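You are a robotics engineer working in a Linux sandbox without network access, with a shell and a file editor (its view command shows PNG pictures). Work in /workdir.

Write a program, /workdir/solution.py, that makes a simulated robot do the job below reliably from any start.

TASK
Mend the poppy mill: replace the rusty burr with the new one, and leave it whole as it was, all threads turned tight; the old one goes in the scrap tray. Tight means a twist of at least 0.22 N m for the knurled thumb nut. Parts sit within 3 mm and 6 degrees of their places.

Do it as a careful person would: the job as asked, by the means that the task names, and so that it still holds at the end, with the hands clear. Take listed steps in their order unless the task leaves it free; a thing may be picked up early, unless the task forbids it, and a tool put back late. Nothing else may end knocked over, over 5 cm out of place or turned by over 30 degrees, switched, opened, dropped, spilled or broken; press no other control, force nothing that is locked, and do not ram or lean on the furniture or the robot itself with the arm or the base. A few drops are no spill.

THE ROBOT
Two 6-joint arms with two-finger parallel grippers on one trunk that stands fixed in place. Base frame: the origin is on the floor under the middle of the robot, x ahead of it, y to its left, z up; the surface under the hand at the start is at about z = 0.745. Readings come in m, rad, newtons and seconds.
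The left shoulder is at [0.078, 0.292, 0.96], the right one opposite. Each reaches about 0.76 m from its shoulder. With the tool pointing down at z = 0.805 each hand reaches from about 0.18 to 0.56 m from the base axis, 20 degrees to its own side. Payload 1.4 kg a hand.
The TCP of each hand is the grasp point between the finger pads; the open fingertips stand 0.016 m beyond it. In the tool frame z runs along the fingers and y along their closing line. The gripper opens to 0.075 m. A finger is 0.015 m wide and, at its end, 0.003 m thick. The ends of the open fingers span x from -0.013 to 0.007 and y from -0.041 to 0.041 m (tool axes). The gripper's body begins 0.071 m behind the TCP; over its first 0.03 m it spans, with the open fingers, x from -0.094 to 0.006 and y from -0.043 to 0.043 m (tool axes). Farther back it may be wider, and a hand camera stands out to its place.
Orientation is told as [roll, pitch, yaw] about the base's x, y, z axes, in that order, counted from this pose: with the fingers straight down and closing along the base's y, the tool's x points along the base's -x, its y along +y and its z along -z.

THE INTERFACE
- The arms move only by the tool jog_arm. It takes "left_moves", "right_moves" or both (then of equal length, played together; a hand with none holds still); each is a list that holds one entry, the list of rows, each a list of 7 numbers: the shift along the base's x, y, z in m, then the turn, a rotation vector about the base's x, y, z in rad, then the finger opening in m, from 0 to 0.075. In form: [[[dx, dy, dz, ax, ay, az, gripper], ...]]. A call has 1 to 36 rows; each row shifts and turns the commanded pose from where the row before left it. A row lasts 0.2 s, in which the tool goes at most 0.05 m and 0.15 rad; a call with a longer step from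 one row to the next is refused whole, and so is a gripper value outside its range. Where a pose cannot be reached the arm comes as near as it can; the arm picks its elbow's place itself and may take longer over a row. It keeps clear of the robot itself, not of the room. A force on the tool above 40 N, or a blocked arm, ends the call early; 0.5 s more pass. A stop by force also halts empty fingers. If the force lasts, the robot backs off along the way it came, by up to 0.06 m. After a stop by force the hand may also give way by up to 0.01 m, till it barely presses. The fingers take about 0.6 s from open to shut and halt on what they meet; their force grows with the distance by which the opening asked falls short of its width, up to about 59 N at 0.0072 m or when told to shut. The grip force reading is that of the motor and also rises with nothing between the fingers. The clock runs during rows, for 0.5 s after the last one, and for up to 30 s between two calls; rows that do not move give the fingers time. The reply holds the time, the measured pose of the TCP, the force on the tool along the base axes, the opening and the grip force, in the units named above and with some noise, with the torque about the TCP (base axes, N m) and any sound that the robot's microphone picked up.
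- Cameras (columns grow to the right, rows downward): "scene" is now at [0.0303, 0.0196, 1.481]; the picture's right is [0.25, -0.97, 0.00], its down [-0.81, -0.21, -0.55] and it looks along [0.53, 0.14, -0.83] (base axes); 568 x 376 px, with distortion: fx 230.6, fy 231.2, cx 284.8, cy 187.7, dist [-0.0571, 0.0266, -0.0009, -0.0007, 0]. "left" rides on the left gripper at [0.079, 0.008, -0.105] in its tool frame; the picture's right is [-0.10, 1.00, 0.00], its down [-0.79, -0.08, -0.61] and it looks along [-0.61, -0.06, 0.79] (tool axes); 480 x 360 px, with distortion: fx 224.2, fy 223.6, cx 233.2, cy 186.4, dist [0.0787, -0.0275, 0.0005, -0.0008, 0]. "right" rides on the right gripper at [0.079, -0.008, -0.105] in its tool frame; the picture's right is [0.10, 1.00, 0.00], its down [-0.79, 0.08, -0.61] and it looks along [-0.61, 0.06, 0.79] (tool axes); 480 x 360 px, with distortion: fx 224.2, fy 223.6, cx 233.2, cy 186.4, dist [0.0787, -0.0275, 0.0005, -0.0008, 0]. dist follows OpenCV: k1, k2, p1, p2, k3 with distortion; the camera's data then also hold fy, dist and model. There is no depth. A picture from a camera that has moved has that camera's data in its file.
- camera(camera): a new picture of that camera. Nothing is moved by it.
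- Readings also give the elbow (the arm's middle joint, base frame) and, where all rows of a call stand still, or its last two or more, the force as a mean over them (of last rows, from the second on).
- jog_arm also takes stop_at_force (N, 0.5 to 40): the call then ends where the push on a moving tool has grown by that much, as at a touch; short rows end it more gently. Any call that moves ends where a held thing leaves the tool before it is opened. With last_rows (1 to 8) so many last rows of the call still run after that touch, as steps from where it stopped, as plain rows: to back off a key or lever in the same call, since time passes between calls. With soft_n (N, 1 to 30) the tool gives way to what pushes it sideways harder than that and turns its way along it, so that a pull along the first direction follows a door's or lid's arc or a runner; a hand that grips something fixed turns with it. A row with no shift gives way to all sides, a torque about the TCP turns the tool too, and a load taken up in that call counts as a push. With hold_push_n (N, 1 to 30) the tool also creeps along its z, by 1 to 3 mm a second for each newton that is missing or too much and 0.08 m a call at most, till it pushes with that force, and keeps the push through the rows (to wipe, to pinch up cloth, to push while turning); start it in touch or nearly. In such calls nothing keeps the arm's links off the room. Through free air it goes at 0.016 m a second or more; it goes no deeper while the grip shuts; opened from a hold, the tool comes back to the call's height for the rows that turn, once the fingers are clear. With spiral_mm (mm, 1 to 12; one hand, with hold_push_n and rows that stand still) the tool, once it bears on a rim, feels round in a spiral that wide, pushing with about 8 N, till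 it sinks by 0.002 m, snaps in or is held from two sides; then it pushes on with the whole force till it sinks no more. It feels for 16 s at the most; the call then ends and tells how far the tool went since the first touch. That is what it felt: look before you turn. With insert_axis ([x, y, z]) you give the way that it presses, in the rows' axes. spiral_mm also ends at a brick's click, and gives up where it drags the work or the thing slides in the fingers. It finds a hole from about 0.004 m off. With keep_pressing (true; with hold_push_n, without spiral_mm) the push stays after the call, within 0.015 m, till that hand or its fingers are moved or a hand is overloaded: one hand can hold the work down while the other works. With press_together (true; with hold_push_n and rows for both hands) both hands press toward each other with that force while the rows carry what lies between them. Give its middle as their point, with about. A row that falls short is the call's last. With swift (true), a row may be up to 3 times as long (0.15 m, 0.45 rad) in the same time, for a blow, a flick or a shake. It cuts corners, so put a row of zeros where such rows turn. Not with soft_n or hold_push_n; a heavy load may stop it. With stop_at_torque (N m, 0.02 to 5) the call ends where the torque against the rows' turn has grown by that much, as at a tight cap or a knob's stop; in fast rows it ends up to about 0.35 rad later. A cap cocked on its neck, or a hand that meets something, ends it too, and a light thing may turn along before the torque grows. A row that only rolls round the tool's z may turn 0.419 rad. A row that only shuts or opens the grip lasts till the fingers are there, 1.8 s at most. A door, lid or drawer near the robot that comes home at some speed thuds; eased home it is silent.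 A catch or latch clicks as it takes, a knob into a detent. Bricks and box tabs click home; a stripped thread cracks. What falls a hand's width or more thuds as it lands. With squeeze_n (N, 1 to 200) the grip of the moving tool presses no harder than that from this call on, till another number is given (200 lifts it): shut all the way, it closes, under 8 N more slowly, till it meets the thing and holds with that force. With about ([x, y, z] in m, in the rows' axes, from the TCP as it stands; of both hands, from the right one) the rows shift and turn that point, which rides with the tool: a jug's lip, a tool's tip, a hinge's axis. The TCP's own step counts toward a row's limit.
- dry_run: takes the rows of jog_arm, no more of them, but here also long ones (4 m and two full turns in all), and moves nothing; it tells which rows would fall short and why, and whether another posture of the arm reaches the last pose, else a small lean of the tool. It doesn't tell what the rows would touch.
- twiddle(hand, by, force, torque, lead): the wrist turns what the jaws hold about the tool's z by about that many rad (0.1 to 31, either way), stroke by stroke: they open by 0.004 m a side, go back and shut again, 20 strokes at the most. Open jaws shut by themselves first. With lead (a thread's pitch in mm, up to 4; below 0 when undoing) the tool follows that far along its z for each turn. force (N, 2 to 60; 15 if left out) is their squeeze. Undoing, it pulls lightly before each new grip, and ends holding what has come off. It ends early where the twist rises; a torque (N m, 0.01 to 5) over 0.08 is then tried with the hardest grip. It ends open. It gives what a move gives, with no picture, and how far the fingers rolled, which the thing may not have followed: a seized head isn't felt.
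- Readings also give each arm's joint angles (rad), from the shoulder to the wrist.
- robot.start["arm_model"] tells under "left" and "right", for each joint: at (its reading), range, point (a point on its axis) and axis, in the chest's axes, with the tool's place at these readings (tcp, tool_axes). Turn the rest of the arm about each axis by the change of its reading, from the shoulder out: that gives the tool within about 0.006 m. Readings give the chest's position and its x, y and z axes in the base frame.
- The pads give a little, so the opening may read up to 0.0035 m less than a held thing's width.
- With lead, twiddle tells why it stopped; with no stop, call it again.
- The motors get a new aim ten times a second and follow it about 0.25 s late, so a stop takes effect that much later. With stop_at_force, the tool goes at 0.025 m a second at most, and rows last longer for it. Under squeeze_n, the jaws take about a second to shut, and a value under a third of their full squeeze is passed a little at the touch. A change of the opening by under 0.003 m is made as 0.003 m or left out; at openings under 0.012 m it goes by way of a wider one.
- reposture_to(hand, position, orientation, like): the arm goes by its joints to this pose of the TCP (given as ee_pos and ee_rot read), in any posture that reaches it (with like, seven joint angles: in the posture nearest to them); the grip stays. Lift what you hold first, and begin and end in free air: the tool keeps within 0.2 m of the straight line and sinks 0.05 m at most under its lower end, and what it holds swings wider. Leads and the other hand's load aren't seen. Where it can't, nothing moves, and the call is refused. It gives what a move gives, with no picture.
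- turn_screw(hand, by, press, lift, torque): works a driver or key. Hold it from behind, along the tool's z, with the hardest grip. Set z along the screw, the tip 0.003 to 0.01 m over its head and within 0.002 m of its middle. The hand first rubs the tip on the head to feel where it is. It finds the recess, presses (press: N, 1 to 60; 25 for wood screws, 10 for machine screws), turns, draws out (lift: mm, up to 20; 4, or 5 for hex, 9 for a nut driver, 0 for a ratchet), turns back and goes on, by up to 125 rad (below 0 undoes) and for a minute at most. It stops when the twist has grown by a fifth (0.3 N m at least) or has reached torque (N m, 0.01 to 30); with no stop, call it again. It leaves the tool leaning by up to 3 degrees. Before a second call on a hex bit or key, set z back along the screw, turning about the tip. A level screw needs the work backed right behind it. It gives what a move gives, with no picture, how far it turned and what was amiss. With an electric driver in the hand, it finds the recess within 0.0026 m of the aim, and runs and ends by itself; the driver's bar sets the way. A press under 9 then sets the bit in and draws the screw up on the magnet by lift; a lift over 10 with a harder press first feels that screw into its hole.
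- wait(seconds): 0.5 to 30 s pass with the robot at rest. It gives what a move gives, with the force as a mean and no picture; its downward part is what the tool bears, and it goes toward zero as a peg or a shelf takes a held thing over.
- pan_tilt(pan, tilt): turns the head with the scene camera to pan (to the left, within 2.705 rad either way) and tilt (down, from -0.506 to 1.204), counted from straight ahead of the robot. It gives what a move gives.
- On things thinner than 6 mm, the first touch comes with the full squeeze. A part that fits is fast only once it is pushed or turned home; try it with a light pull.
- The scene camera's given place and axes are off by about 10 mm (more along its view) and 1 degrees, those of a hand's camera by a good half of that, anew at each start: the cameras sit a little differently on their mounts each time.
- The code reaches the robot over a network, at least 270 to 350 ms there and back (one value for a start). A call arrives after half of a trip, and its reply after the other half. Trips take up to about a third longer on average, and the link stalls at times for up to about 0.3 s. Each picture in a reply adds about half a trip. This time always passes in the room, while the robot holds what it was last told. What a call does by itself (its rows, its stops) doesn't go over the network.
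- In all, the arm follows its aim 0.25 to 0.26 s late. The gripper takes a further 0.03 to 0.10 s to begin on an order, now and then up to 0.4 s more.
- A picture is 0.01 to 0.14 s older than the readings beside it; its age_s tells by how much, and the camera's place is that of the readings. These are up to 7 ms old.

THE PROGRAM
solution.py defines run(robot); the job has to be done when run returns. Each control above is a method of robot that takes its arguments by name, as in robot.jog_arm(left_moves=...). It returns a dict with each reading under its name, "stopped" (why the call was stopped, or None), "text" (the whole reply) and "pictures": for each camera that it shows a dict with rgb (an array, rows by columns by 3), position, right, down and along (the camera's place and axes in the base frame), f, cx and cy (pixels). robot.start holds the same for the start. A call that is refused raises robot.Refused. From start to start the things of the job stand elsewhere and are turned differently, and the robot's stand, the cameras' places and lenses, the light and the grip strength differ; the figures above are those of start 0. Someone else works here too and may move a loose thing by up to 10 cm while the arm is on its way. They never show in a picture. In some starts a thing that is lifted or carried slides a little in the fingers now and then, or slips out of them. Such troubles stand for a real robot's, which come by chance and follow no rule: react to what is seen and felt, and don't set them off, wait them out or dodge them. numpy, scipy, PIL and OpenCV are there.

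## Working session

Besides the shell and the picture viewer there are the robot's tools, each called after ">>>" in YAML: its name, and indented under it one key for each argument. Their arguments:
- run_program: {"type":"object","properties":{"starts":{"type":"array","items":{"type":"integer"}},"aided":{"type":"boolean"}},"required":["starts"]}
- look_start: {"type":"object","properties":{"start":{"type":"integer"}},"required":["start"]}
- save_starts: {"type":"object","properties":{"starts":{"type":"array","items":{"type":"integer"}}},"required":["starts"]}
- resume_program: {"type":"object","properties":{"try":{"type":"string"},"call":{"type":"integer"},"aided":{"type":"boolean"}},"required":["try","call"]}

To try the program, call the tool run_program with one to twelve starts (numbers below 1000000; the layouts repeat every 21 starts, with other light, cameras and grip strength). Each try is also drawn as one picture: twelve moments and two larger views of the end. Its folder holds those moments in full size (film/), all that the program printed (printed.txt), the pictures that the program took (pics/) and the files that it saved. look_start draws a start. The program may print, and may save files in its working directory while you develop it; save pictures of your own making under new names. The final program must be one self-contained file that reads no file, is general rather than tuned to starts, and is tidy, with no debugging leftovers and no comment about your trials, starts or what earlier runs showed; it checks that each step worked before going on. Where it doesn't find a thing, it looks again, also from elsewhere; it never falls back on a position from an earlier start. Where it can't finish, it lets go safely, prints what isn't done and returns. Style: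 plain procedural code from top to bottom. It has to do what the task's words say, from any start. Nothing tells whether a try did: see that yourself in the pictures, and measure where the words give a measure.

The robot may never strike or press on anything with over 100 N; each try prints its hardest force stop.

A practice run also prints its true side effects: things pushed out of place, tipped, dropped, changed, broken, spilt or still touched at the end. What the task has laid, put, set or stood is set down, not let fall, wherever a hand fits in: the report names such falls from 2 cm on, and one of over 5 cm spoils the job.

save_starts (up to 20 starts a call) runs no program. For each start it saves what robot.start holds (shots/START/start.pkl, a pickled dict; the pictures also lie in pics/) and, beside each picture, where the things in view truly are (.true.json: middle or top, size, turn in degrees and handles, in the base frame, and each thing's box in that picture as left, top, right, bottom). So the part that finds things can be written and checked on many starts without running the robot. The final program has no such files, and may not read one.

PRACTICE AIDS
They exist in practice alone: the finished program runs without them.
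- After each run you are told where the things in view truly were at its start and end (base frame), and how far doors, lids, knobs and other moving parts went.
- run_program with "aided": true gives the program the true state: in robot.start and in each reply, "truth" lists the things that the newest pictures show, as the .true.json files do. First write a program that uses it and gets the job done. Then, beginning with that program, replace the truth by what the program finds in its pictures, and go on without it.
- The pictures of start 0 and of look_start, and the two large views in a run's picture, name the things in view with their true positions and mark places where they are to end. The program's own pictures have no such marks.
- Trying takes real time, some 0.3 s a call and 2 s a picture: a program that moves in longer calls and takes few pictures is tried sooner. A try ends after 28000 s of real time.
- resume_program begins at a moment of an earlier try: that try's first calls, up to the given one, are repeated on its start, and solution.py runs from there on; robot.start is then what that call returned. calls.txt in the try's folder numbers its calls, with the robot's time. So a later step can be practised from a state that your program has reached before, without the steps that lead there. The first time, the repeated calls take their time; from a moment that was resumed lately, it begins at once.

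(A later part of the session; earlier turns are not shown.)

>>> run_program:
  starts: [0,7]
  aided: true

```text
start 0: the program ran to its end; ended at 110 s after 89 calls; force stops 0; side effects: none; picture: runs/006_start0/film.png
truly, at the start (base frame, m): poppy mill foot middle [0.441, 0.165, 0.821], turned -83.0 degrees; new burr middle [0.528, 0.369, 0.757], turned -105.0 degrees; dark runner middle [0.441, 0.165, 0.809], turned -83.0 degrees; brass hopper middle [0.441, 0.165, 0.837], turned -83.0 degrees; mill crank middle [0.445, 0.131, 0.868], turned -83.0 degrees; thrust collar middle [0.441, 0.165, 0.867], turned -83.0 degrees; knurled thumb nut middle [0.441, 0.165, 0.88], turned -83.0 degrees; axle cap middle [0.441, 0.165, 0.896], turned -83.0 degrees; rusty burr middle [0.441, 0.165, 0.793], turned -83.0 degrees; scrap top [0.543, -0.088, 0.749], turned -113.0 degrees; serviette middle [0.544, -0.363, 0.766], its own corners [[0.512, -0.341, 0.746], [0.521, -0.447, 0.746], [0.634, -0.363, 0.757], [0.534, -0.266, 0.746]], 22% lying open; scrap tray middle [0.543, -0.088, 0.756], turned -113.0 degrees; spares board middle [0.528, 0.369, 0.75], turned -105.0 degrees
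truly, at the end (base frame, m): poppy mill foot middle [0.441, 0.165, 0.821], turned -83.0 degrees; new burr middle [0.528, 0.369, 0.757], turned -105.0 degrees; dark runner middle [0.441, 0.165, 0.809], turned -83.0 degrees; brass hopper middle [0.441, 0.165, 0.837], turned -83.0 degrees; mill crank middle [0.445, 0.131, 0.868], turned -83.0 degrees; knurled thumb nut middle [0.441, 0.165, 0.88], turned -83.0 degrees; axle cap middle [0.441, 0.165, 0.896], turned -83.0 degrees; rusty burr middle [0.441, 0.165, 0.793], turned -83.0 degrees; scrap top [0.543, -0.088, 0.749], turned -113.0 degrees; serviette middle [0.544, -0.363, 0.766], its own corners [[0.512, -0.341, 0.746], [0.521, -0.447, 0.746], [0.634, -0.363, 0.757], [0.534, -0.266, 0.746]], 22% lying open; scrap tray middle [0.543, -0.088, 0.756], turned -113.0 degrees; spares board middle [0.528, 0.369, 0.75], turned -105.0 degrees; mill leaflet middle [0.756, 0.094, 0.878], turned -91.0 degrees
 -1.4587] F=[2.4, 0.0, 2.6] T=[0.03, 0.08, -0.03] w=0.075 gf=0.0 stop=None pics=[]
 t=82.5 left p=[0.4425 0.1268 0.9501] cmd-p=[-1.4644 -4.0916 -2.8888] rot=[-0.044 -0.393 -1.74 ] cmd=[-0.0574 -0.4071 -1.7496] F=[-6.1, 3.3, -3.2] T=[0.06, -0.07, 0.02] w=0.075 gf=0.1 stop=None pics=[]
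 t=84.7 left p=[0.4429 0.1275 0.949 ] cmd-p=[-2.351  -0.1735 -5.5883] rot=[-0.042 -0.393 -1.747] cmd=[-0.0574 -0.4071 -1.7496] F=[2.3, -0.8, 2.4] T=[0.1, 0.03, 0.03] w=0.075 gf=0.1 stop=None pics=[]
 t=87.2 left p=[0.4661 0.163  0.9311] cmd-p=[1.7772 4.563  7.6262] rot=[ 0.066 -0.231 -2.03 ] cmd=[ 0.093  -0.2189 -2.0405] F=[6.1, -1.7, 1.9] T=[-0.02, 0.07, 0.03] w=0.075 gf=0.1 stop=None pics=[]
 t=89.3 left p=[0.4651 0.1618 0.9272] cmd-p=[0.4283 1.5617 7.944 ] rot=[ 0.065 -0.229 -2.031] cmd=[ 0.093  -0.2189 -2.0405] F=[7.4, -2.7, 1.3] T=[-0.02, 0.07, 0.02] w=0.075 gf=0.0 stop=None pics=[]
 t=91.8 left p=[0.4522 0.1804 0.9514] cmd-p=[ 1.3261  3.9623 -3.3619] rot=[-0.021 -0.23  -1.761] cmd=[-0.0382 -0.2231 -1.7405] F=[-5.8, 0.4, -0.7] T=[-0.11, -0.04, -0.03] w=0.075 gf=0.0 stop=None pics=[]
 t=94.0 left p=[0.4528 0.1812 0.9493] cmd-p=[ 2.6394  4.9758 -6.6518] rot=[-0.023 -0.23  -1.757] cmd=[-0.0382 -0.2231 -1.7405] F=[-2.7, 0.7, -0.9] T=[-0.05, 0.06, -0.06] w=0.075 gf=0.0 stop=None pics=[]
 t=96.7 left p=[0.4615 0.1539 0.9553] cmd-p=[ 5.3306 -2.9213 -4.2622] rot=[-0.033 -0.236 -1.274] cmd=[-0.0238 -0.233  -1.2739] F=[-7.1, 2.6, -2.2] T=[-0.05, 0.09, -0.04] w=0.075 gf=0.1 stop=None pics=[]
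 t=98.8 left p=[0.4673 0.1516 0.9552] cmd-p=[ -0.5766  -0.0001 -10.1289] rot=[-0.012 -0.252 -1.279] cmd=[-0.0238 -0.233  -1.2739] F=[0.2, 0.7, 2.4] T=[-0.04, 0.05, -0.03] w=0.075 gf=0.1 stop=None pics=[]
 t=101.7 left p=[0.4862 0.1384 0.9444] cmd-p=[1.9598 5.1465 9.3054] rot=[-0.031 -0.332 -0.818] cmd=[-0.0114 -0.3535 -0.8072] F=[8.6, -3.3, 1.8] T=[0.01, 0.08, -0.03] w=0.075 gf=0.1 stop=None pics=[]
 t=103.9 left p=[0.4889 0.1396 0.9431] cmd-p=[2.0328 4.8529 5.3624] rot=[-0.028 -0.34  -0.815] cmd=[-0.0114 -0.3535 -0.8072] F=[6.3, -2.2, 1.6] T=[-0.02, 0.06, -0.04] w=0.075 gf=0.1 stop=None pics=[]
 t=106.8 left p=[0.4526 0.1459 0.9424] cmd-p=[ 1.4318  5.3697 11.6197] rot=[-0.103 -0.164 -0.358] cmd=[-0.0947 -0.1872 -0.3405] F=[1.5, -1.3, -1.7] T=[-0.05, -0.03, -0.07] w=0.075 gf=0.1 stop=None pics=[]
 t=108.9 left p=[0.4526 0.1446 0.9456] cmd-p=[3.4382 1.0158 8.3328] rot=[-0.103 -0.166 -0.347] cmd=[-0.0947 -0.1872 -0.3405] F=[-2.6, 0.5, -2.6] T=[-0.04, -0.03, -0.08] w=0.075 gf=0.2 stop=None pics=[]

start 7: the program ran to its end; ended at 109 s after 89 calls; force stops 0; side effects: none; picture: runs/006_start7/film.png
truly, at the start (base frame, m): poppy mill foot middle [0.38, 0.061, 0.821], turned -102.0 degrees; new burr middle [0.552, 0.265, 0.757], turned 34.0 degrees; dark runner middle [0.38, 0.061, 0.809], turned -102.0 degrees; brass hopper middle [0.38, 0.061, 0.837], turned -102.0 degrees; mill crank middle [0.373, 0.029, 0.868], turned -102.0 degrees; thrust collar middle [0.38, 0.061, 0.867], turned -102.0 degrees; knurled thumb nut middle [0.38, 0.061, 0.88], turned -102.0 degrees; axle cap middle [0.38, 0.061, 0.896], turned -102.0 degrees; rusty burr middle [0.38, 0.061, 0.793], turned -102.0 degrees; scrap top [0.545, -0.127, 0.749], turned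 -98.0 degrees; spares board middle [0.528, 0.271, 0.75], turned -113.0 degrees; scrap tray middle [0.545, -0.127, 0.756], turned -98.0 degrees
truly, at the end (base frame, m): poppy mill foot middle [0.38, 0.061, 0.821], turned -102.0 degrees; new burr middle [0.552, 0.265, 0.757], turned 34.0 degrees; dark runner middle [0.38, 0.061, 0.809], turned -102.0 degrees; brass hopper middle [0.38, 0.061, 0.837], turned -102.0 degrees; mill crank middle [0.373, 0.029, 0.868], turned -102.0 degrees; thrust collar middle [0.38, 0.061, 0.867], turned -102.0 degrees; knurled thumb nut middle [0.38, 0.061, 0.88], turned -102.0 degrees; axle cap middle [0.38, 0.061, 0.896], turned -102.0 degrees; rusty burr middle [0.38, 0.061, 0.793], turned -102.0 degrees; scrap top [0.545, -0.127, 0.749], turned -98.0 degrees; spares board middle [0.528, 0.271, 0.75], turned -113.0 degrees; scrap tray middle [0.545, -0.127, 0.756], turned -98.0 degrees; mill leaflet middle [0.752, -0.015, 0.878], turned -83.0 degrees
] w=0.075 gf=0.0 stop=None pics=[]
 t=81.6 left p=[0.3836 0.0733 0.9522] cmd-p=[ -1.4475 -31.4032  -7.3111] rot=[ 0.11  -0.356 -2.086] cmd=[ 0.0882 -0.3592 -2.0506] F=[-6.0, 2.0, -3.1] T=[0.03, -0.07, 0.06] w=0.075 gf=0.1 stop=None pics=[]
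 t=83.7 left p=[0.3892 0.074  0.951 ] cmd-p=[ -1.3305 -31.4969  -7.8281] rot=[ 0.11  -0.358 -2.089] cmd=[ 0.0882 -0.3592 -2.0506] F=[-5.8, 2.3, -2.8] T=[0.02, -0.08, 0.07] w=0.075 gf=0.1 stop=None pics=[]
 t=86.3 left p=[0.3863 0.1337 0.9463] cmd-p=[ -6.9428 -25.5402  -4.1634] rot=[ 0.061 -0.21  -2.372] cmd=[ 0.0496 -0.19   -2.3415] F=[5.1, -3.3, 1.1] T=[-0.04, -0.03, 0.05] w=0.075 gf=0.1 stop=None pics=[]
 t=88.4 left p=[0.3883 0.1376 0.9463] cmd-p=[ -3.36   -27.3507  -4.8464] rot=[ 0.061 -0.21  -2.374] cmd=[ 0.0496 -0.19   -2.3415] F=[-0.7, -1.0, -0.9] T=[-0.08, -0.04, 0.1] w=0.075 gf=0.1 stop=None pics=[]
 t=91.0 left p=[0.3652 0.1407 0.9453] cmd-p=[ -4.8491 -29.7974  -3.7463] rot=[ 0.056 -0.092 -2.086] cmd=[ 0.0698 -0.076  -2.0415] F=[5.0, -1.6, 2.1] T=[-0.01, 0.08, -0.07] w=0.075 gf=0.1 stop=None pics=[]
 t=93.2 left p=[0.3624 0.1414 0.9396] cmd-p=[ -4.7353 -30.1977  -3.4031] rot=[ 0.054 -0.093 -2.084] cmd=[ 0.0698 -0.076  -2.0415] F=[5.6, -1.8, 1.3] T=[-0.02, 0.07, -0.06] w=0.075 gf=0.0 stop=None pics=[]
 t=95.9 left p=[0.4119 0.0492 0.9562] cmd-p=[ -5.8211 -35.5515 -10.0297] rot=[-0.002 -0.178 -1.625] cmd=[-0.0256 -0.166  -1.5748] F=[-6.7, 6.7, -4.5] T=[0.02, -0.1, -0.09] w=0.075 gf=0.0 stop=None pics=[]
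 t=98.1 left p=[0.4103 0.0462 0.9528] cmd-p=[ -4.0936 -37.4981 -10.0232] rot=[-0.01  -0.175 -1.618] cmd=[-0.0256 -0.166  -1.5748] F=[-7.3, 6.1, -3.8] T=[0.05, -0.08, -0.06] w=0.075 gf=0.1 stop=None pics=[]
 t=101.1 left p=[0.3725 0.1173 0.9521] cmd-p=[ -3.7231 -27.1344  -1.9716] rot=[ 0.051  0.015 -1.159] cmd=[ 0.0723  0.0127 -1.1082] F=[5.5, -4.7, 2.7] T=[-0.06, 0.09, -0.08] w=0.075 gf=0.0 stop=None pics=[]
 t=103.2 left p=[0.3671 0.1206 0.9485] cmd-p=[ -3.1858 -28.7318  -1.4465] rot=[ 0.047  0.021 -1.156] cmd=[ 0.0723  0.0127 -1.1082] F=[5.5, -5.0, 2.6] T=[-0.03, 0.07, -0.05] w=0.075 gf=0.1 stop=None pics=[]
 t=106.2 left p=[0.3852 0.1041 0.9459] cmd-p=[ -2.2777 -31.942  -10.0527] rot=[-0.049 -0.054 -0.693] cmd=[-0.0626 -0.0277 -0.6415] F=[-7.0, 3.5, -2.9] T=[0.0, -0.1, -0.06] w=0.075 gf=0.0 stop=None pics=[]
 t=108.3 left p=[0.3841 0.1019 0.9459] cmd-p=[ -6.7218 -31.8165 -11.0326] rot=[-0.051 -0.054 -0.686] cmd=[-0.0626 -0.0277 -0.6415] F=[-0.2, 0.3, 0.2] T=[0.04, -0.03, -0.07] w=0.075 gf=0.0 stop=None pics=[]
```

```bash
ls /workdir/runs
```

```text
002_start1
003_start0
004_start0
005_start0
006_start0
006_start7
```

```bash
cd /workdir; cat > cal1.py <<'E'
from vis0 import *
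from kin0 import *
import sys
from mont import mont
np.set_printoptions(precision=4,suppress=True,linewidth=170)
_,nom=pickle.load(open('fdata.pkl','rb')); _,fp=pickle.load(open('fing.pkl','rb'))
A0,c0=nom['left']
G=dict(fr=68,fz=28,fp=1,fb=4,fq=1,br=27,b0=42,b1=54,hr=29,h1=104,hp=.7,hi=26.2,hb=23.8,nr=17.9,n0=132,n1=142,cr=8.8,c1=159,cp=2,lr=12)
GREEN=np.array([.7,-.7,0]); DARK=np.array([.6,.6,.5]); ANY=np.zeros(3); BRASS=np.array([-.6,-.3,.74])
def model(G):
    g=type('o',(),{k:v/1000 for k,v in G.items()})
    rings=[(g.fr,g.fz,g.fp,1,90,GREEN),(g.fr,g.fb,g.fq,-1,90,GREEN),(g.br,g.b0,0,-1,40,-GREEN),(g.hr,g.h1,g.hp,1,50,ANY),(g.nr,g.n0,0,-1,30,ANY),(g.nr,g.n1,0,1,30,ANY),(g.cr,g.c1,g.cp,1,24,DARK)]
    sides=[(g.fr,g.fb,g.fr,g.fz,6,GREEN),(g.br,g.b0,g.br,g.b1,4,ANY),(g.br,g.b1,g.br,.068,4,DARK),(g.hb,.074,g.hr,g.h1,10,ANY),(g.nr,g.n0,g.nr,g.n1,4,ANY),(g.cr,.1435,g.cr,g.c1-.002,5,DARK),(g.lr,.116,g.lr,.128,4,ANY)]
    solids=[(.004,.028,.068,.068,.065,.065),(.004,0.019,.068,.068,0,0),(0.019,.042,.018,.018,0,0),(.042,.068,.027,.027,0,0),(.068,.074,.024,.024,0,0),(.074,.104,.024,.029,.021,.026),(0.09,.116,.015,.015,0,0),(.116,.132,.012,.012,0,0),(.132,.142,.018,.018,0,0),(.142,.159,.009,.009,0,0)]
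    return rings,sides,solids
def points(G,C):
    rings,sides,_=model(G); P=[];N=[];I=[];W=[];V=[]
    for j,(r,z,rho,up,n,pol) in enumerate(rings):
        a=np.arange(n)*2*np.pi/n; rad=np.c_[np.cos(a),np.sin(a),0*a]; p=rad*(r-rho)+[0,0,z-up*rho]
        m=np.cross(np.c_[-np.sin(a),np.cos(a),0*a],C-p); m/=np.linalg.norm(m,axis=1)[:,None]
        m*=np.sign((m*(rad+[0,0,up])).sum(1))[:,None]
        P.append(p+m*rho); N.append(m); I+=[j]*n; W+=[pol]*n; V.append(((m*rad).sum(1)>0)&(m[:,2]*up>0))
    d=np.hypot(C[0],C[1]); a0=np.arctan2(C[1],C[0])
    for j,(r0,z0,r1,z1,n,pol) in enumerate(sides):
        k=(r1-r0)/(z1-z0); q=(r0+k*(C[2]-z0))/d
        for s in (1,-1):
            a=a0+s*np.arccos(np.clip(q,-1,1)); f=(np.arange(n)+1)/(n+1); r=r0+(r1-r0)*f
            P.append(np.c_[r*np.cos(a),r*np.sin(a),z0+(z1-z0)*f]); N.append(np.tile(np.array([np.cos(a),np.sin(a),-k])/np.hypot(1,k),(n,1))); I+=[100+j]*n; W+=[pol]*n; V.append(np.full(n,abs(q)<1))
    return np.concatenate(P),np.concatenate(N),np.array(I),np.array(W),np.concatenate(V)
def cam(d,x):
    R=rot(x[3:])@d['Rt']; return R@d['Am'],d['pt']+x[:3]+R@d['cm']-d['O']
def geo(d,x,G):
    L=d['L']; A,C=cam(d,x); P,N,I,W,V=points(G,C); uv=project(L,(P-C)@A)
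    T=np.cross(N,C-P); t=project(L,(P+T*1e-3-C)@A)-uv; t/=np.linalg.norm(t,axis=1)[:,None]+1e-12; n=np.c_[t[:,1],-t[:,0]]
    n*=np.sign(((project(L,(P+N*1e-3-C)@A)-uv)*n).sum(1))[:,None]
    ok=V&~hidden(P+N*0.0012,C,model(G)[2],0)&(uv[:,0]>3)&(uv[:,0]<476)&(uv[:,1]>3)&(uv[:,1]<356)
    ok&=sample(d['mask'],uv[None])[0]==0
    return uv,n,ok,I,W
def measure(d,G,k,only=None):
    uv,n,ok,I,W=geo(d,d['x'],G)
    o1,s1=find_edges(d['im'],uv,n,k); o2,s2=find_edges(d['im'],uv,n,k,W); p=np.abs(W).sum(1)>0
    off=np.where(p,o2,o1); ok&=np.where(p,s2,s1)>np.where(p,8,12)
    if only is not None: ok&=np.isin(I,only)
    d['o']=(uv+n*off[:,None],n,ok,I)
def res(d,x,G):
    A,C=cam(d,x); o=d['o']; return ((project(d['L'],(points(G,C)[0]-C)@A)-o[0])*o[1]).sum(1)[o[2]]
def jac(d,G):
    r=res(d,d['x'],G); return r,np.array([(res(d,d['x']+e*1e-5,G)-r)/1e-5 for e in np.eye(6)]).T
def step(d,G,c,pr):
    for _ in range(3):
        r,J=jac(d,G); w=1/(1+(r/c)**2)/0.4**2
        d['H']=J.T@(J*w[:,None]); d['x']=d['x']-np.linalg.solve(d['H']+np.diag(pr**-2),J.T@(w*r)+(d['x']-d['x0'])/pr**2)
def load(s,run):
    am,ch,M,log=pickle.load(open(f'runs/{run}_start{s}/log.pkl','rb')); a=arm({'arm_model':am,'chest position':ch},'left')
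    pm=fp[(s,'left')]; Am=rot(pm[3:])@A0; cm=c0+pm[:3]; D=[]; q=a['at']
    for l in log:
        p=l['pic']; L=lens(p); Rt=axes(p)@A0.T; pt=np.array(l['r']['left_ee_pos']); qr=np.array(l['r']['left_joint angles'])[J6]
        D.append(dict(im=p['rgb'].astype(np.float32),L=L,Rt=Rt,pt=pt,Am=Am,cm=cm,O=np.r_[M[:2],.745],mask=hand_mask(L,Am,cm,0.075),x=np.zeros(6),x0=np.zeros(6),q=ik(a,pt,Rt,qr)[0],qr=qr,qc=ik(a,l['cp'],l['cR'],qr)[0],a=a,r=l['r'],cc=Rt.T@(p['position']-pt)))
    return D
if __name__=='__main__':
    DD={s:load(s,'006') for s in (0,7)}
    for D in DD.values():
        for d in D:
            pr=np.array([.004,.004,.006,.04,.04,.01])
            for k in (25,12,6,3): measure(d,G,k,[0,1,100]); step(d,G,k/4,pr)
            for k in (6,4,3,2): measure(d,G,k); step(d,G,k/4,pr*[3,3,3,2,2,1])
    ALL=sum(DD.values(),[]); free=[k for k in G if k not in('fr','n1','b0')]; G0=dict(G)
    for it in range(4):
        H=np.eye(len(free))/0.7**2; b=np.array([G[k]-G0[k] for k in free])/0.7**2
        for d in ALL:
            measure(d,G,2); step(d,G,.4,np.array([.012,.012,.02,.08,.08,.01])); r,J=jac(d,G); w=1/(1+(r/.4)**2)/.4**2
            K=np.array([(res(d,d['x'],{**G,k:G[k]+.01})-r)/.01 for k in free]).T
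            B=K.T@(J*w[:,None]); Hi=np.linalg.inv(d['H']+np.diag([1e4]*3+[100,100,1e4]))
            H+=K.T@(K*w[:,None])-B@Hi@B.T; b+=K.T@(w*r)
        for k,v in zip(free,np.linalg.solve(H,b)): G[k]-=v
        print({k:round(float(v),2) for k,v in G.items()})
    r=np.concatenate([res(d,d['x'],G) for d in ALL]); I=np.concatenate([d['o'][3][d['o'][2]] for d in ALL])
    print([(int(j),int((I==j).sum()),float(np.median(abs(r[I==j])).round(2))) for j in np.unique(I)])
    pickle.dump((G,{s:[{k:v for k,v in d.items() if k not in('im','mask')} for d in D] for s,D in DD.items()}),open('cal1.pkl','wb'))
    ims=[]
    for d in ALL[::7][:12]:
        uv,n,ok,I,W=geo(d,d['x'],G); u=int(np.clip(np.median(uv[:,0]),80,400)); v=int(np.clip(np.median(uv[:,1]),80,280))
        ims.append(show(d['im'],[(uv[ok],(0,255,255))],3,(u-80,v-80,u+80,v+80),True))
    mont(ims,'v/a.png',4,1)
E
time OMP_NUM_THREADS=1 python3 cal1.py
```

```text
{'fr': 68.0, 'fz': 29.68, 'fp': 2.11, 'fb': 5.35, 'fq': 3.23, 'br': 27.0, 'b0': 42.0, 'b1': 54.03, 'hr': 29.12, 'h1': 104.85, 'hp': 1.15, 'hi': 26.2, 'hb': 23.92, 'nr': 18.03, 'n0': 132.24, 'n1': 142.0, 'cr': 8.75, 'c1': 158.98, 'cp': 2.03, 'lr': 12.08}
{'fr': 68.0, 'fz': 28.64, 'fp': 1.75, 'fb': 5.74, 'fq': 3.43, 'br': 26.98, 'b0': 42.0, 'b1': 54.25, 'hr': 29.02, 'h1': 105.23, 'hp': 1.5, 'hi': 26.2, 'hb': 23.92, 'nr': 17.97, 'n0': 132.58, 'n1': 142.0, 'cr': 8.65, 'c1': 158.88, 'cp': 1.73, 'lr': 12.03}
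{'fr': 68.0, 'fz': 30.39, 'fp': 2.14, 'fb': 6.1, 'fq': 4.15, 'br': 27.02, 'b0': 42.0, 'b1': 53.9, 'hr': 29.23, 'h1': 105.11, 'hp': 1.24, 'hi': 26.2, 'hb': 24.07, 'nr': 18.13, 'n0': 132.25, 'n1': 142.0, 'cr': 8.72, 'c1': 158.89, 'cp': 1.9, 'lr': 12.18}
{'fr': 68.0, 'fz': 27.8, 'fp': 1.74, 'fb': 6.6, 'fq': 3.38, 'br': 26.97, 'b0': 42.0, 'b1': 54.56, 'hr': 28.89, 'h1': 105.47, 'hp': 1.77, 'hi': 26.2, 'hb': 23.91, 'nr': 17.88, 'n0': 132.88, 'n1': 142.0, 'cr': 8.54, 'c1': 158.78, 'cp': 1.38, 'lr': 12.06}
[(0, 3454, 0.61), (1, 1124, 0.41), (2, 1027, 0.25), (3, 1266, 0.46), (4, 1045, 0.7), (5, 1001, 0.31), (6, 873, 0.13), (100, 611, 0.16), (101, 607, 0.6), (102, 505, 0.26), (103, 1369, 0.49), (104, 609, 0.47), (105, 683, 0.45), (106, 55, 0.43)]
real	1m11.128s
user	1m10.523s
sys	0m0.601s
```

View /workdir/v/a.png

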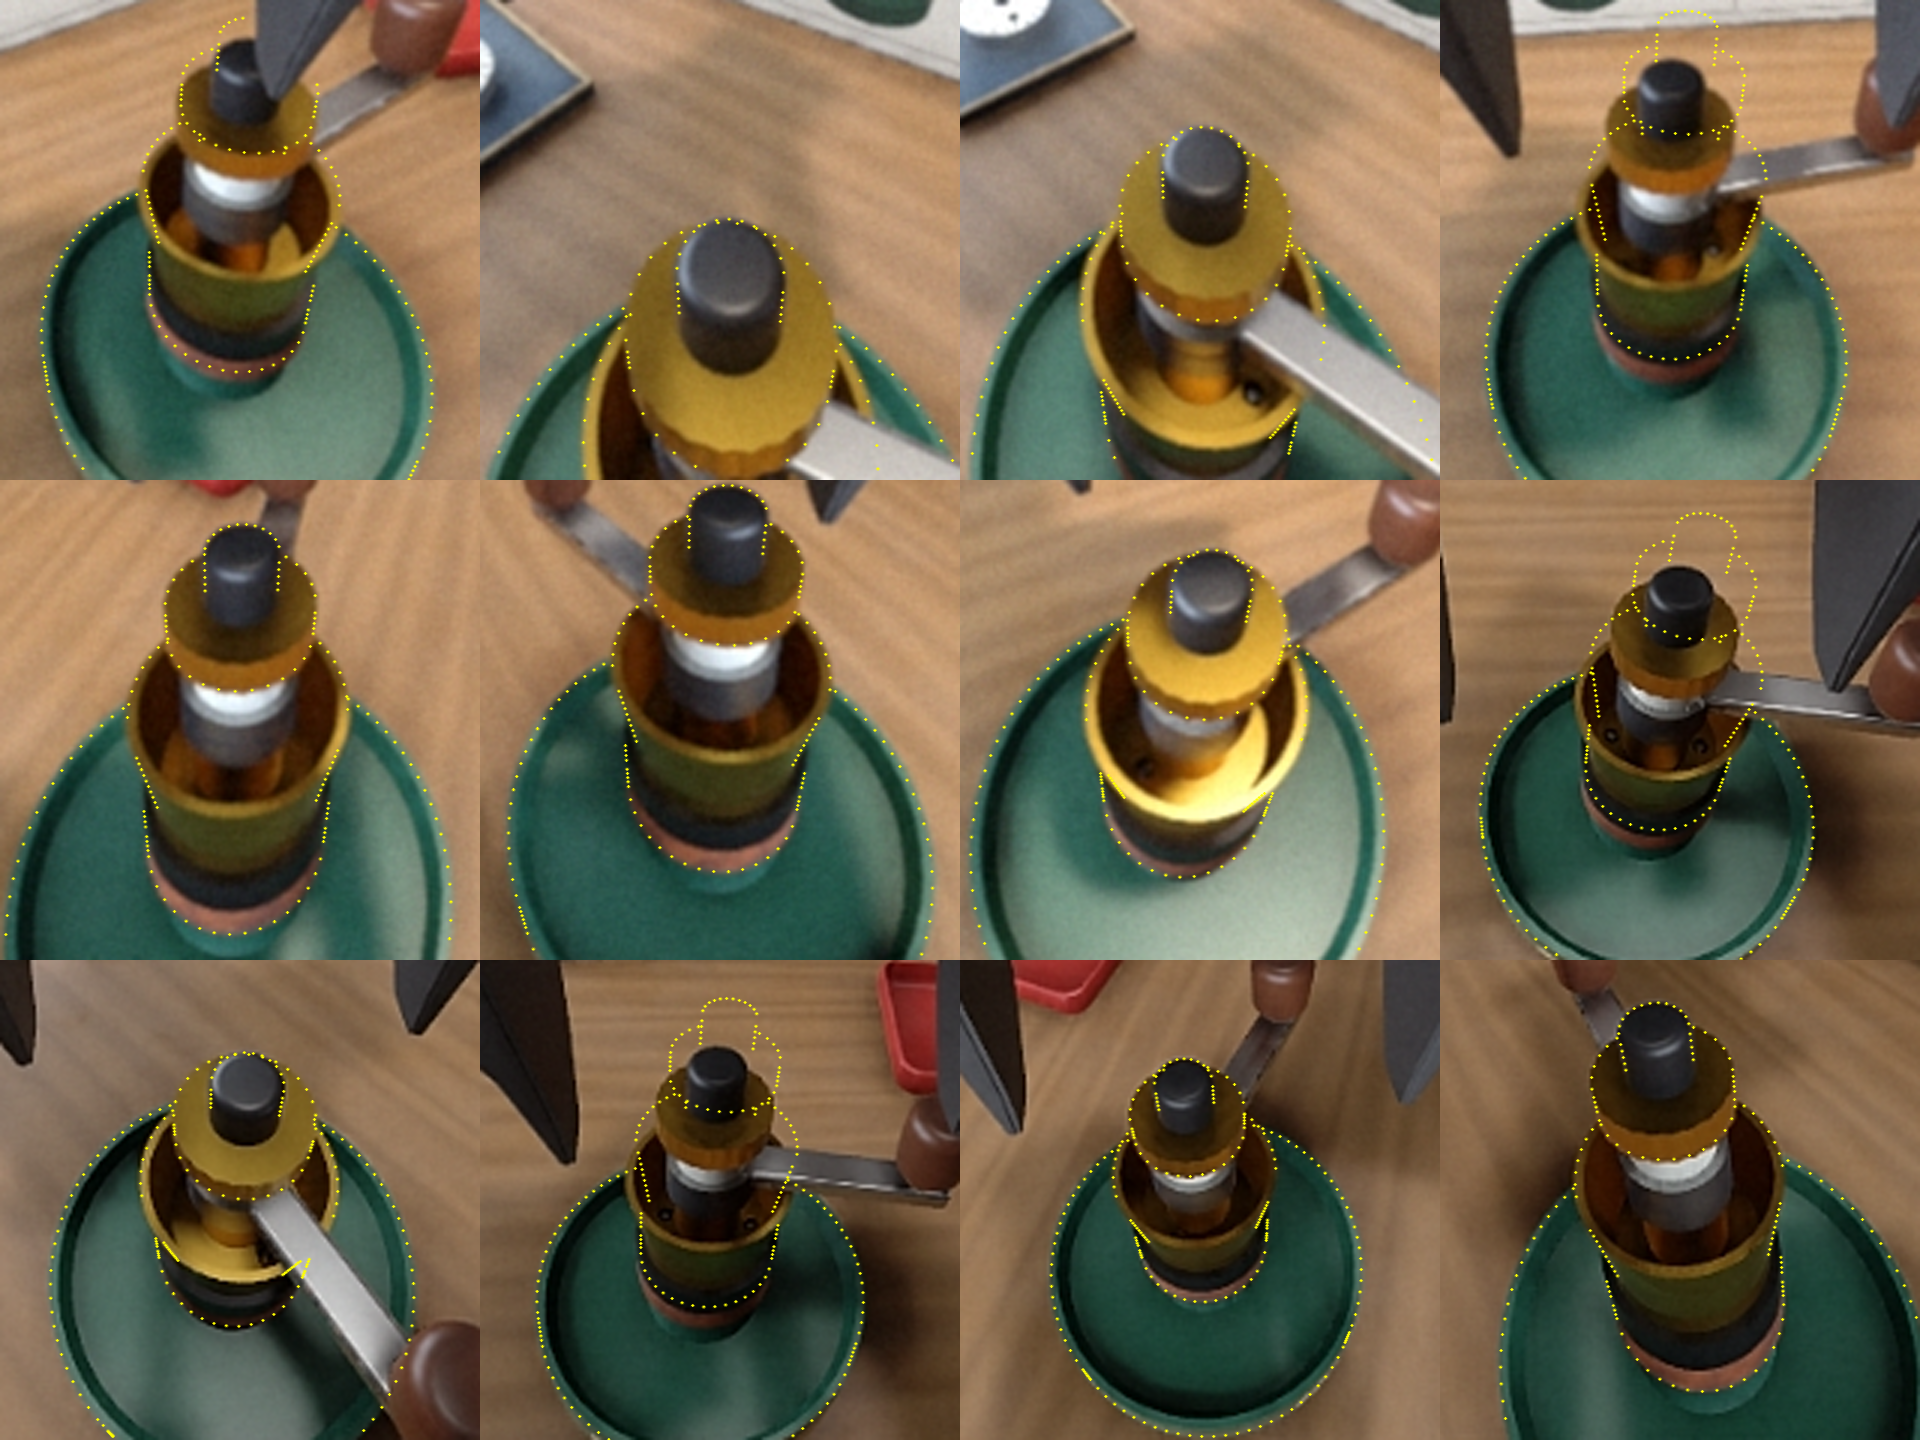

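```bash
cd /workdir; python3 - <<'E'
s=open('cal1.py').read()
s=s.replace("def load(s,run):","""def tilt_search(d,G):
    g=cv2.GaussianBlur(d['im'],(0,0),1.2); gx,gy=cv2.Sobel(g,5,1,0)/8,cv2.Sobel(g,5,0,1)/8
    uv,n,ok,I,W=geo(d,d['x'],G); ok&=~np.isin(I,[0,1,100]); A,C=cam(d,d['x']); P=points(G,C)[0][ok]; c=np.array([0,0,.025]); best=[]
    for a in np.arange(-.16,.161,.008):
        B=np.arange(-.16,.161,.008); U=np.array([project(d['L'],((P-c)@rot([a,b,0]).T+c-C)@A) for b in B])
        v=sample(gx,U)*n[ok,:1]+sample(gy,U)*n[ok,1:]; m=np.where(np.abs(W[ok]).sum(1)>0,(v*W[ok]).sum(2),np.linalg.norm(v,axis=2))
        s=np.clip(m,-5,12).mean(1); best.append((s.max(),a,B[s.argmax()]))
    _,a,b=max(best); R=rot([a,b,0]).T; t=d['pt']+d['x'][:3]-d['O']
    d['x']=np.r_[R@(t-c)+c+d['O']-d['pt'],rotvec(R@rot(d['x'][3:]))]
def load(s,run):""")
s=s.replace("            for k in (6,4,3,2): measure","            tilt_search(d,G)\n            for k in (3,3,2,2): measure")
s=s.replace("G[k]-=v","G[k]-=0.6*v").replace("for it in range(4)","for it in range(5)").replace("pr=np.array([.004,.004,.006,.04,.04,.01])","pr=np.array([.003,.003,.004,.02,.02,.01])").replace("pr*[3,3,3,2,2,1]","pr*[4,4,4,4,4,1]")
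open('cal1.py','w').write(s)
E
time OMP_NUM_THREADS=1 python3 cal1.py
cat > cal2.py <<'E'
from vis0 import *
from kin0 import *
from scipy.optimize import least_squares
np.set_printoptions(precision=2,suppress=True,linewidth=170)
G,DD=pickle.load(open('cal1.pkl','rb'))
for s,D in DD.items():
    a=D[0]['a']
    def resid(x,mode):
        out=[]
        for d in D:
            p,R,J=fk(a,d['q']); dq=x[:6].copy()
            if mode>=1:
                dq+=x[8:14]*(J[:3].T@[0,0,-1.])*[0,1,1,1,1,1]+x[14:20]*(J[3:].T@np.cross(R@[-.04,0,-.12],[0,0,-1.]))
            if mode>=2: dq+=x[20:26]*np.clip((d['qc']-d['q'])/0.004,-1,1)
            p1,R1,_=fk(a,d['q']+dq); p1=p1+np.r_[x[6:8],x[26]]+(R1@x[27:30] if mode>=3 else 0)
            if mode>=3: R1=R1@rot(x[30:33])
            pm=d['pt']+d['x'][:3]; Rm=rot(d['x'][3:])@d['Rt']
            w=rotvec(Rm@R1.T); Z=rot([0,0,-w[2]]); pm=Z@(pm-d['O'])+d['O']
            out.append(np.r_[(pm-p1)*1000,np.degrees(w[:2])])
        return np.array(out)
    for mode in (0,1,2,3):
        o=least_squares(lambda x:np.r_[(resid(x,mode)/[.5,.5,.5,.2,.2]).ravel(),x/np.r_[[.05]*6,.01,.01,[.1]*12,[.01]*6,.003,[.005]*3,[.03]*3]],np.zeros(33),loss='soft_l1',x_scale=.01)
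        r=resid(o.x,mode); print(s,mode,'mad',np.median(abs(r),0)*1.5,'\n   dq',np.degrees(o.x[:6]),o.x[[6,7,26]]*1000,'g',o.x[8:20],'bl',np.degrees(o.x[20:26]),o.x[27:30]*1000,np.degrees(o.x[30:33]))
    print(np.c_[r,[np.r_[d['x'][:3]*1000,np.degrees(d['x'][3:5])] for d in D],[(d['qc']-d['q'])*1000 for d in D]].round(1)[:24])
E
python3 cal2.py
```

```text
{'fr': 68.0, 'fz': 28.78, 'fp': 0.84, 'fb': 4.79, 'fq': 2.47, 'br': 27.01, 'b0': 42.0, 'b1': 54.0, 'hr': 29.13, 'h1': 104.43, 'hp': 0.86, 'hi': 26.2, 'hb': 23.91, 'nr': 18.02, 'n0': 132.06, 'n1': 142.0, 'cr': 8.79, 'c1': 158.91, 'cp': 1.96, 'lr': 12.14}
{'fr': 68.0, 'fz': 28.7, 'fp': 0.72, 'fb': 5.08, 'fq': 3.19, 'br': 27.0, 'b0': 42.0, 'b1': 54.15, 'hr': 29.13, 'h1': 104.74, 'hp': 1.03, 'hi': 26.2, 'hb': 23.95, 'nr': 18.04, 'n0': 132.25, 'n1': 142.0, 'cr': 8.74, 'c1': 158.88, 'cp': 1.86, 'lr': 12.2}
{'fr': 68.0, 'fz': 29.09, 'fp': 0.71, 'fb': 5.35, 'fq': 3.72, 'br': 27.0, 'b0': 42.0, 'b1': 54.07, 'hr': 29.19, 'h1': 104.84, 'hp': 1.03, 'hi': 26.2, 'hb': 24.01, 'nr': 18.09, 'n0': 132.24, 'n1': 142.0, 'cr': 8.74, 'c1': 158.86, 'cp': 1.84, 'lr': 12.27}
{'fr': 68.0, 'fz': 29.19, 'fp': 0.74, 'fb': 5.58, 'fq': 4.0, 'br': 26.99, 'b0': 42.0, 'b1': 54.09, 'hr': 29.2, 'h1': 104.93, 'hp': 1.05, 'hi': 26.2, 'hb': 24.03, 'nr': 18.11, 'n0': 132.29, 'n1': 142.0, 'cr': 8.72, 'c1': 158.84, 'cp': 1.78, 'lr': 12.31}
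{'fr': 68.0, 'fz': 29.39, 'fp': 0.77, 'fb': 5.79, 'fq': 4.22, 'br': 26.99, 'b0': 42.0, 'b1': 54.05, 'hr': 29.23, 'h1': 104.94, 'hp': 1.01, 'hi': 26.2, 'hb': 24.05, 'nr': 18.13, 'n0': 132.28, 'n1': 142.0, 'cr': 8.71, 'c1': 158.84, 'cp': 1.78, 'lr': 12.36}
[(0, 3493, 0.1), (1, 904, 0.5), (2, 1182, 0.2), (3, 1348, 0.16), (4, 1115, 0.25), (5, 1107, 0.12), (6, 955, 0.1), (100, 618, 0.12), (101, 613, 0.75), (102, 524, 0.21), (103, 1428, 0.25), (104, 672, 0.22), (105, 746, 0.37), (106, 38, 0.26)]
0 0 mad [1.1  1.52 0.83 0.28 0.34] 
   dq [-0.83 -0.42  2.94 -0.35 -1.52 -1.84] [ 7.52 -1.48 11.21] g [0. 0. 0. 0. 0. 0. 0. 0. 0. 0. 0. 0.] bl [0. 0. 0. 0. 0. 0.] [0. 0. 0.] [0. 0. 0.]
0 1 mad [0.84 1.38 0.66 0.28 0.24] 
   dq [-1.03 -5.02  3.81  0.88 -1.54 -1.92] [13.26 -4.83  1.42] g [-0.    0.13 -0.04  0.24  0.17  0.    0.    0.01  0.07  0.19  0.09 -0.  ] bl [0. 0. 0. 0. 0. 0.] [0. 0. 0.] [0. 0. 0.]
0 2 mad [0.47 1.23 0.45 0.3  0.23] 
   dq [-0.78 -3.87  2.74  0.97 -1.54 -2.1 ] [11.53 -2.36  1.97] g [-0.    0.11 -0.02  0.22  0.31  0.01 -0.    0.02  0.07  0.26  0.29 -0.01] bl [-0.14 -0.07  0.   -0.05 -0.05  0.04] [0. 0. 0.] [0. 0. 0.]
0 3 mad [0.25 0.52 0.37 0.12 0.1 ] 
   dq [-0.7  -1.77  1.37  1.31 -1.4  -1.79] [ 9.5  -1.33  2.99] g [-0.    0.06  0.01  0.06  0.03  0.02 -0.    0.06  0.04  0.04 -0.03 -0.02] bl [-0.16 -0.08  0.   -0.03 -0.07 -0.09] [ 1.47  0.18 -1.83] [ 0.28 -0.27  0.56]
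[[ -0.1   0.4   0.3  -0.1   0.   -6.1   3.5   1.1  -0.6   2.4  -6.2  21.4 -26.6  -9.9  -8.8 -11. ]
 [ -0.1  -0.6   0.2  -0.1   0.   -5.7   3.8   0.9  -0.6   2.4   0.1  21.5 -22.6 -13.7  -7.1  -4.7]
 [  0.1  -0.5  -0.6   0.2   0.1  -0.8   6.5  -0.2   0.2   2.5   3.5  20.3 -18.4  12.    9.2   5.8]
 [  0.2  -0.5  -0.2   0.2   0.1  -0.8   6.9   0.3   0.2   2.6   9.6  17.1  -2.7  -3.6  10.4   7.1]
 [  0.6  -0.2  -0.3   0.    0.   -2.2   1.8   3.6  -0.7   2.   -4.8   5.4   8.5  15.4 -12.7   3.3]
 [ -0.1  -0.4   0.4  -0.   -0.   -3.2   1.4   3.8  -0.8   2.1  -7.2  -4.4   7.5  -2.  -11.9  -5.1]
 [  1.3  -0.2   0.6  -0.    0.1  -4.4   2.9   0.1  -0.2   2.9  -5.    2.8 -28.9  -1.8  10.6   3.1]
 [  0.1  -0.   -0.   -0.   -0.   -5.8   3.   -1.5  -0.2   2.9  -7.4  -7.8   4.6 -18.4   7.4  -7.9]
 [ -0.7   0.2  -0.8   0.1   0.1  -4.9   2.1   0.7  -0.2   2.4  -8.   19.7 -18.8  14.4 -12.    4.5]
 [ -0.5   0.3  -0.1   0.1  -0.   -4.9   2.    0.6  -0.2   2.5  -5.9  -6.    6.2  -1.3 -11.3   3.7]
 [  0.3   0.2  -0.5  -0.1  -0.1  -3.4  -0.1   3.1  -0.8   2.   -6.3  19.6  11.3   5.6 -11.9   3.9]
 [ -0.   -0.4  -0.2  -0.   -0.1  -3.4   0.7   3.5  -0.8   2.    1.3  15.8   7.5  -0.7 -11.7   5.3]
 [ -0.    0.   -1.   -0.3  -0.   -0.    2.7   3.8  -0.9   1.8   4.3   3.1 -23.8  15.3 -11.4 -12.8]
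 [  0.2   0.2  -0.5  -0.2  -0.    0.2   2.8   3.5  -0.8   2.    9.1 -18.6   5.2   2.6 -11.4  -6. ]
 [ -0.2   0.5  -0.   -0.1   0.1  -5.4   2.7  -0.3  -0.3   3.1  -1.6 -28.7  21.2 -23.1   9.9 -19.4]
 [ -0.1   0.1  -0.2  -0.1   0.2  -5.7   1.7  -0.6  -0.3   3.1  -5.1 -28.2  23.6 -24.1   8.4 -17.5]
 [  0.1   0.1  -0.   -0.    0.   -3.1   2.8   2.4  -0.5   2.3   1.9 -15.6  -1.1   6.7 -15.  -11.1]
 [  0.2  -0.1   0.   -0.    0.1  -3.8   1.1   2.5  -0.5   2.5  -7.9 -15.9   7.8  -1.4 -15.5 -14.8]
 [ -0.5   0.3   0.   -0.1  -0.1  -6.6   3.8  -0.3  -0.3   2.6   8.1 -24.7  15.  -15.   11.  -15.4]
 [  0.    0.5  -0.4  -0.1  -0.1  -6.7   2.7  -0.7  -0.3   2.6  -0.7 -25.6  15.7 -15.7   7.8 -14.5]
 [ -0.5   0.2  -0.2   0.1  -0.1  -3.8   5.3   1.5  -0.2   2.    7.7  21.9 -20.9  12.2 -12.7 -14.5]
 [ -0.4   0.1  -0.1   0.1  -0.1  -3.5   5.2   1.3  -0.1   2.1   6.    2.2   7.3   4.6 -11.7  -9. ]
 [ -0.1  -0.4  -0.1   0.   -0.   -2.5   3.6   2.3  -0.9   2.6  -3.9  31.4 -34.5  20.5   5.9 -12.9]
 [ -0.3  -0.2  -0.2  -0.    0.   -2.9   3.7   2.1  -1.    2.6  -7.6  33.  -33.1  16.9   5.2 -13.6]]
7 0 mad [1.31 1.17 0.5  0.15 0.21] 
   dq [ 0.17 -0.29  1.24 -2.41 -0.16  0.78] [-4.69  1.97  4.94] g [0. 0. 0. 0. 0. 0. 0. 0. 0. 0. 0. 0.] bl [0. 0. 0. 0. 0. 0.] [0. 0. 0.] [0. 0. 0.]
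7 1 mad [0.63 0.76 0.39 0.11 0.24] 
   dq [-0.06 -3.68  2.44 -1.72 -0.14  0.86] [-0.8  -2.67 -1.09] g [ 0.    0.09 -0.04  0.22  0.44  0.02  0.   -0.02  0.17  0.09  0.44 -0.02] bl [0. 0. 0. 0. 0. 0.] [0. 0. 0.] [0. 0. 0.]
7 2 mad [0.69 0.75 0.4  0.1  0.26] 
   dq [-0.07 -3.58  2.3  -1.73 -0.14  0.82] [-0.85 -2.8  -1.06] g [ 0.    0.09 -0.03  0.22  0.44  0.01 -0.   -0.02  0.18  0.09  0.44 -0.01] bl [-0.   -0.09 -0.04 -0.01 -0.    0.03] [0. 0. 0.] [0. 0. 0.]
7 3 mad [0.54 0.94 0.38 0.1  0.14] 
   dq [ 0.05 -2.95  1.83 -1.51  0.01  0.37] [-0.97 -2.03 -2.48] g [-0.    0.08 -0.03  0.12  0.05  0.01 -0.    0.04  0.09 -0.   -0.04 -0.01] bl [ 0.   -0.08 -0.05 -0.02 -0.05  0.01] [ 1.06 -0.33 -1.4 ] [ 0.29  0.07 -0.1 ]
[[  -0.6   -0.3    0.2   -0.    -0.    -3.2   -2.5    2.4   -1.2   -1.    12.6   23.7   20.7  -41.1   -2.     6.2]
 [  -0.4   -0.     0.1   -0.    -0.1   -2.9   -2.3    2.2   -1.2   -1.1   15.2   25.7   10.7  -41.2   -1.2    9.8]
 [  -1.3    0.6   -0.9    0.1   -0.2   -4.    -2.1    0.6   -1.1   -0.9   43.1   70.4  -90.6   30.4   28.1  101.6]
 [  -0.2    0.3   -0.2    0.1   -0.2   -2.9   -2.4    1.3   -1.1   -0.9   49.9   81.3  -92.    20.9   29.5  107.3]
 [  -0.3   -1.    -0.3   -0.     0.1   -1.5   -3.4    0.2   -1.    -1.3   45.2   44.2  -49.    11.    -6.2  113.7]
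 [  -0.8   -0.6   -0.1    0.1    0.1   -2.    -3.     0.3   -0.9   -1.3   46.3   30.1  -48.2   -8.    -5.3  106.8]
 [   0.1   -1.    -1.3    0.1    0.    -2.2   -4.7    0.6   -1.1   -1.1   50.3   21.5  -25.4   -9.7   35.2  116.4]
 [   0.3   -0.8   -1.     0.    -0.    -2.1   -4.6    0.9   -1.1   -1.2   50.9   21.   -25.3   -8.8   31.7  105.5]
 [  -0.2   -0.1   -0.1   -0.    -0.1   -1.3   -3.6    1.9   -1.    -1.6   55.5   55.7  -55.5   10.6    8.5  123.8]
 [   0.1    0.4    0.    -0.1   -0.1   -1.1   -3.2    2.    -1.    -1.5   60.2   32.8  -19.3   -1.3    9.3  124. ]
 [  -0.3   -0.6    0.4   -0.2   -0.2   -0.2   -3.9    1.8   -0.8   -2.    59.3   56.2  -24.1   11.3   -6.3  129.8]
 [   0.3    1.     0.4   -0.2   -0.1    0.6   -2.2    1.7   -0.8   -1.9   62.5   54.5  -31.1    3.8   -6.2  126.6]
 [  -0.     0.9    0.1   -0.    -0.1   -0.2   -2.4    1.3   -0.8   -1.7   58.2   71.3  -82.    12.3   -1.8   97.1]
 [   0.5    1.7   -0.2    0.     0.     0.2   -1.6    1.    -0.8   -1.6   61.3   50.1  -50.9   -0.7   -1.5  101.3]
 [  -0.5   -0.6    0.5   -0.2    0.    -1.8   -4.     2.2   -1.2   -1.4   55.7   19.5  -19.3  -15.3   23.7   96.8]
 [   0.8    1.3    0.3   -0.2    0.    -0.6   -2.1    2.    -1.1   -1.4   61.7   22.7  -15.5  -17.5   25.2  108. ]
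 [   0.2    1.     0.3    0.     0.1   -2.    -1.9    1.9   -1.3   -1.3   67.7   24.8  -15.4  -24.8   29.7  105.1]
 [  -1.2   -0.4    0.3    0.     0.1   -3.4   -3.3    1.8   -1.3   -1.3   55.5   23.2  -11.2  -28.7   25.9  102.2]
 [   0.4    0.9   -0.     0.1   -0.    -1.6   -1.2    1.    -1.1   -1.3   52.6   70.3  -65.8   -3.8   -0.2   86.7]
 [   0.5    0.9   -0.     0.1   -0.    -1.4   -1.3    1.    -1.    -1.2   56.1   70.5  -71.5   -1.5    0.9   96.8]
 [  -0.4   -0.9    0.3   -0.1    0.1   -3.    -3.5    1.6   -1.3   -1.    49.9   26.4  -33.8  -18.8   23.9   94.1]
 [   0.1    0.     0.4   -0.1    0.1   -2.6   -2.6    1.8   -1.3   -1.    51.8   37.3  -31.6  -18.6   23.6   97.8]
 [   0.8    0.7   -0.3    0.    -0.1   -0.3   -1.9   -0.3   -1.    -1.2   48.6   84.2 -107.5   20.3   -8.1   80.4]
 [  -0.5   -0.7   -0.2   -0.    -0.2   -1.6   -3.3   -0.2   -1.1   -1.3   44.    90.7 -111.7   20.6   -7.8   80.5]]
real	1m39.191s
user	1m38.781s
sys	0m0.476s
```

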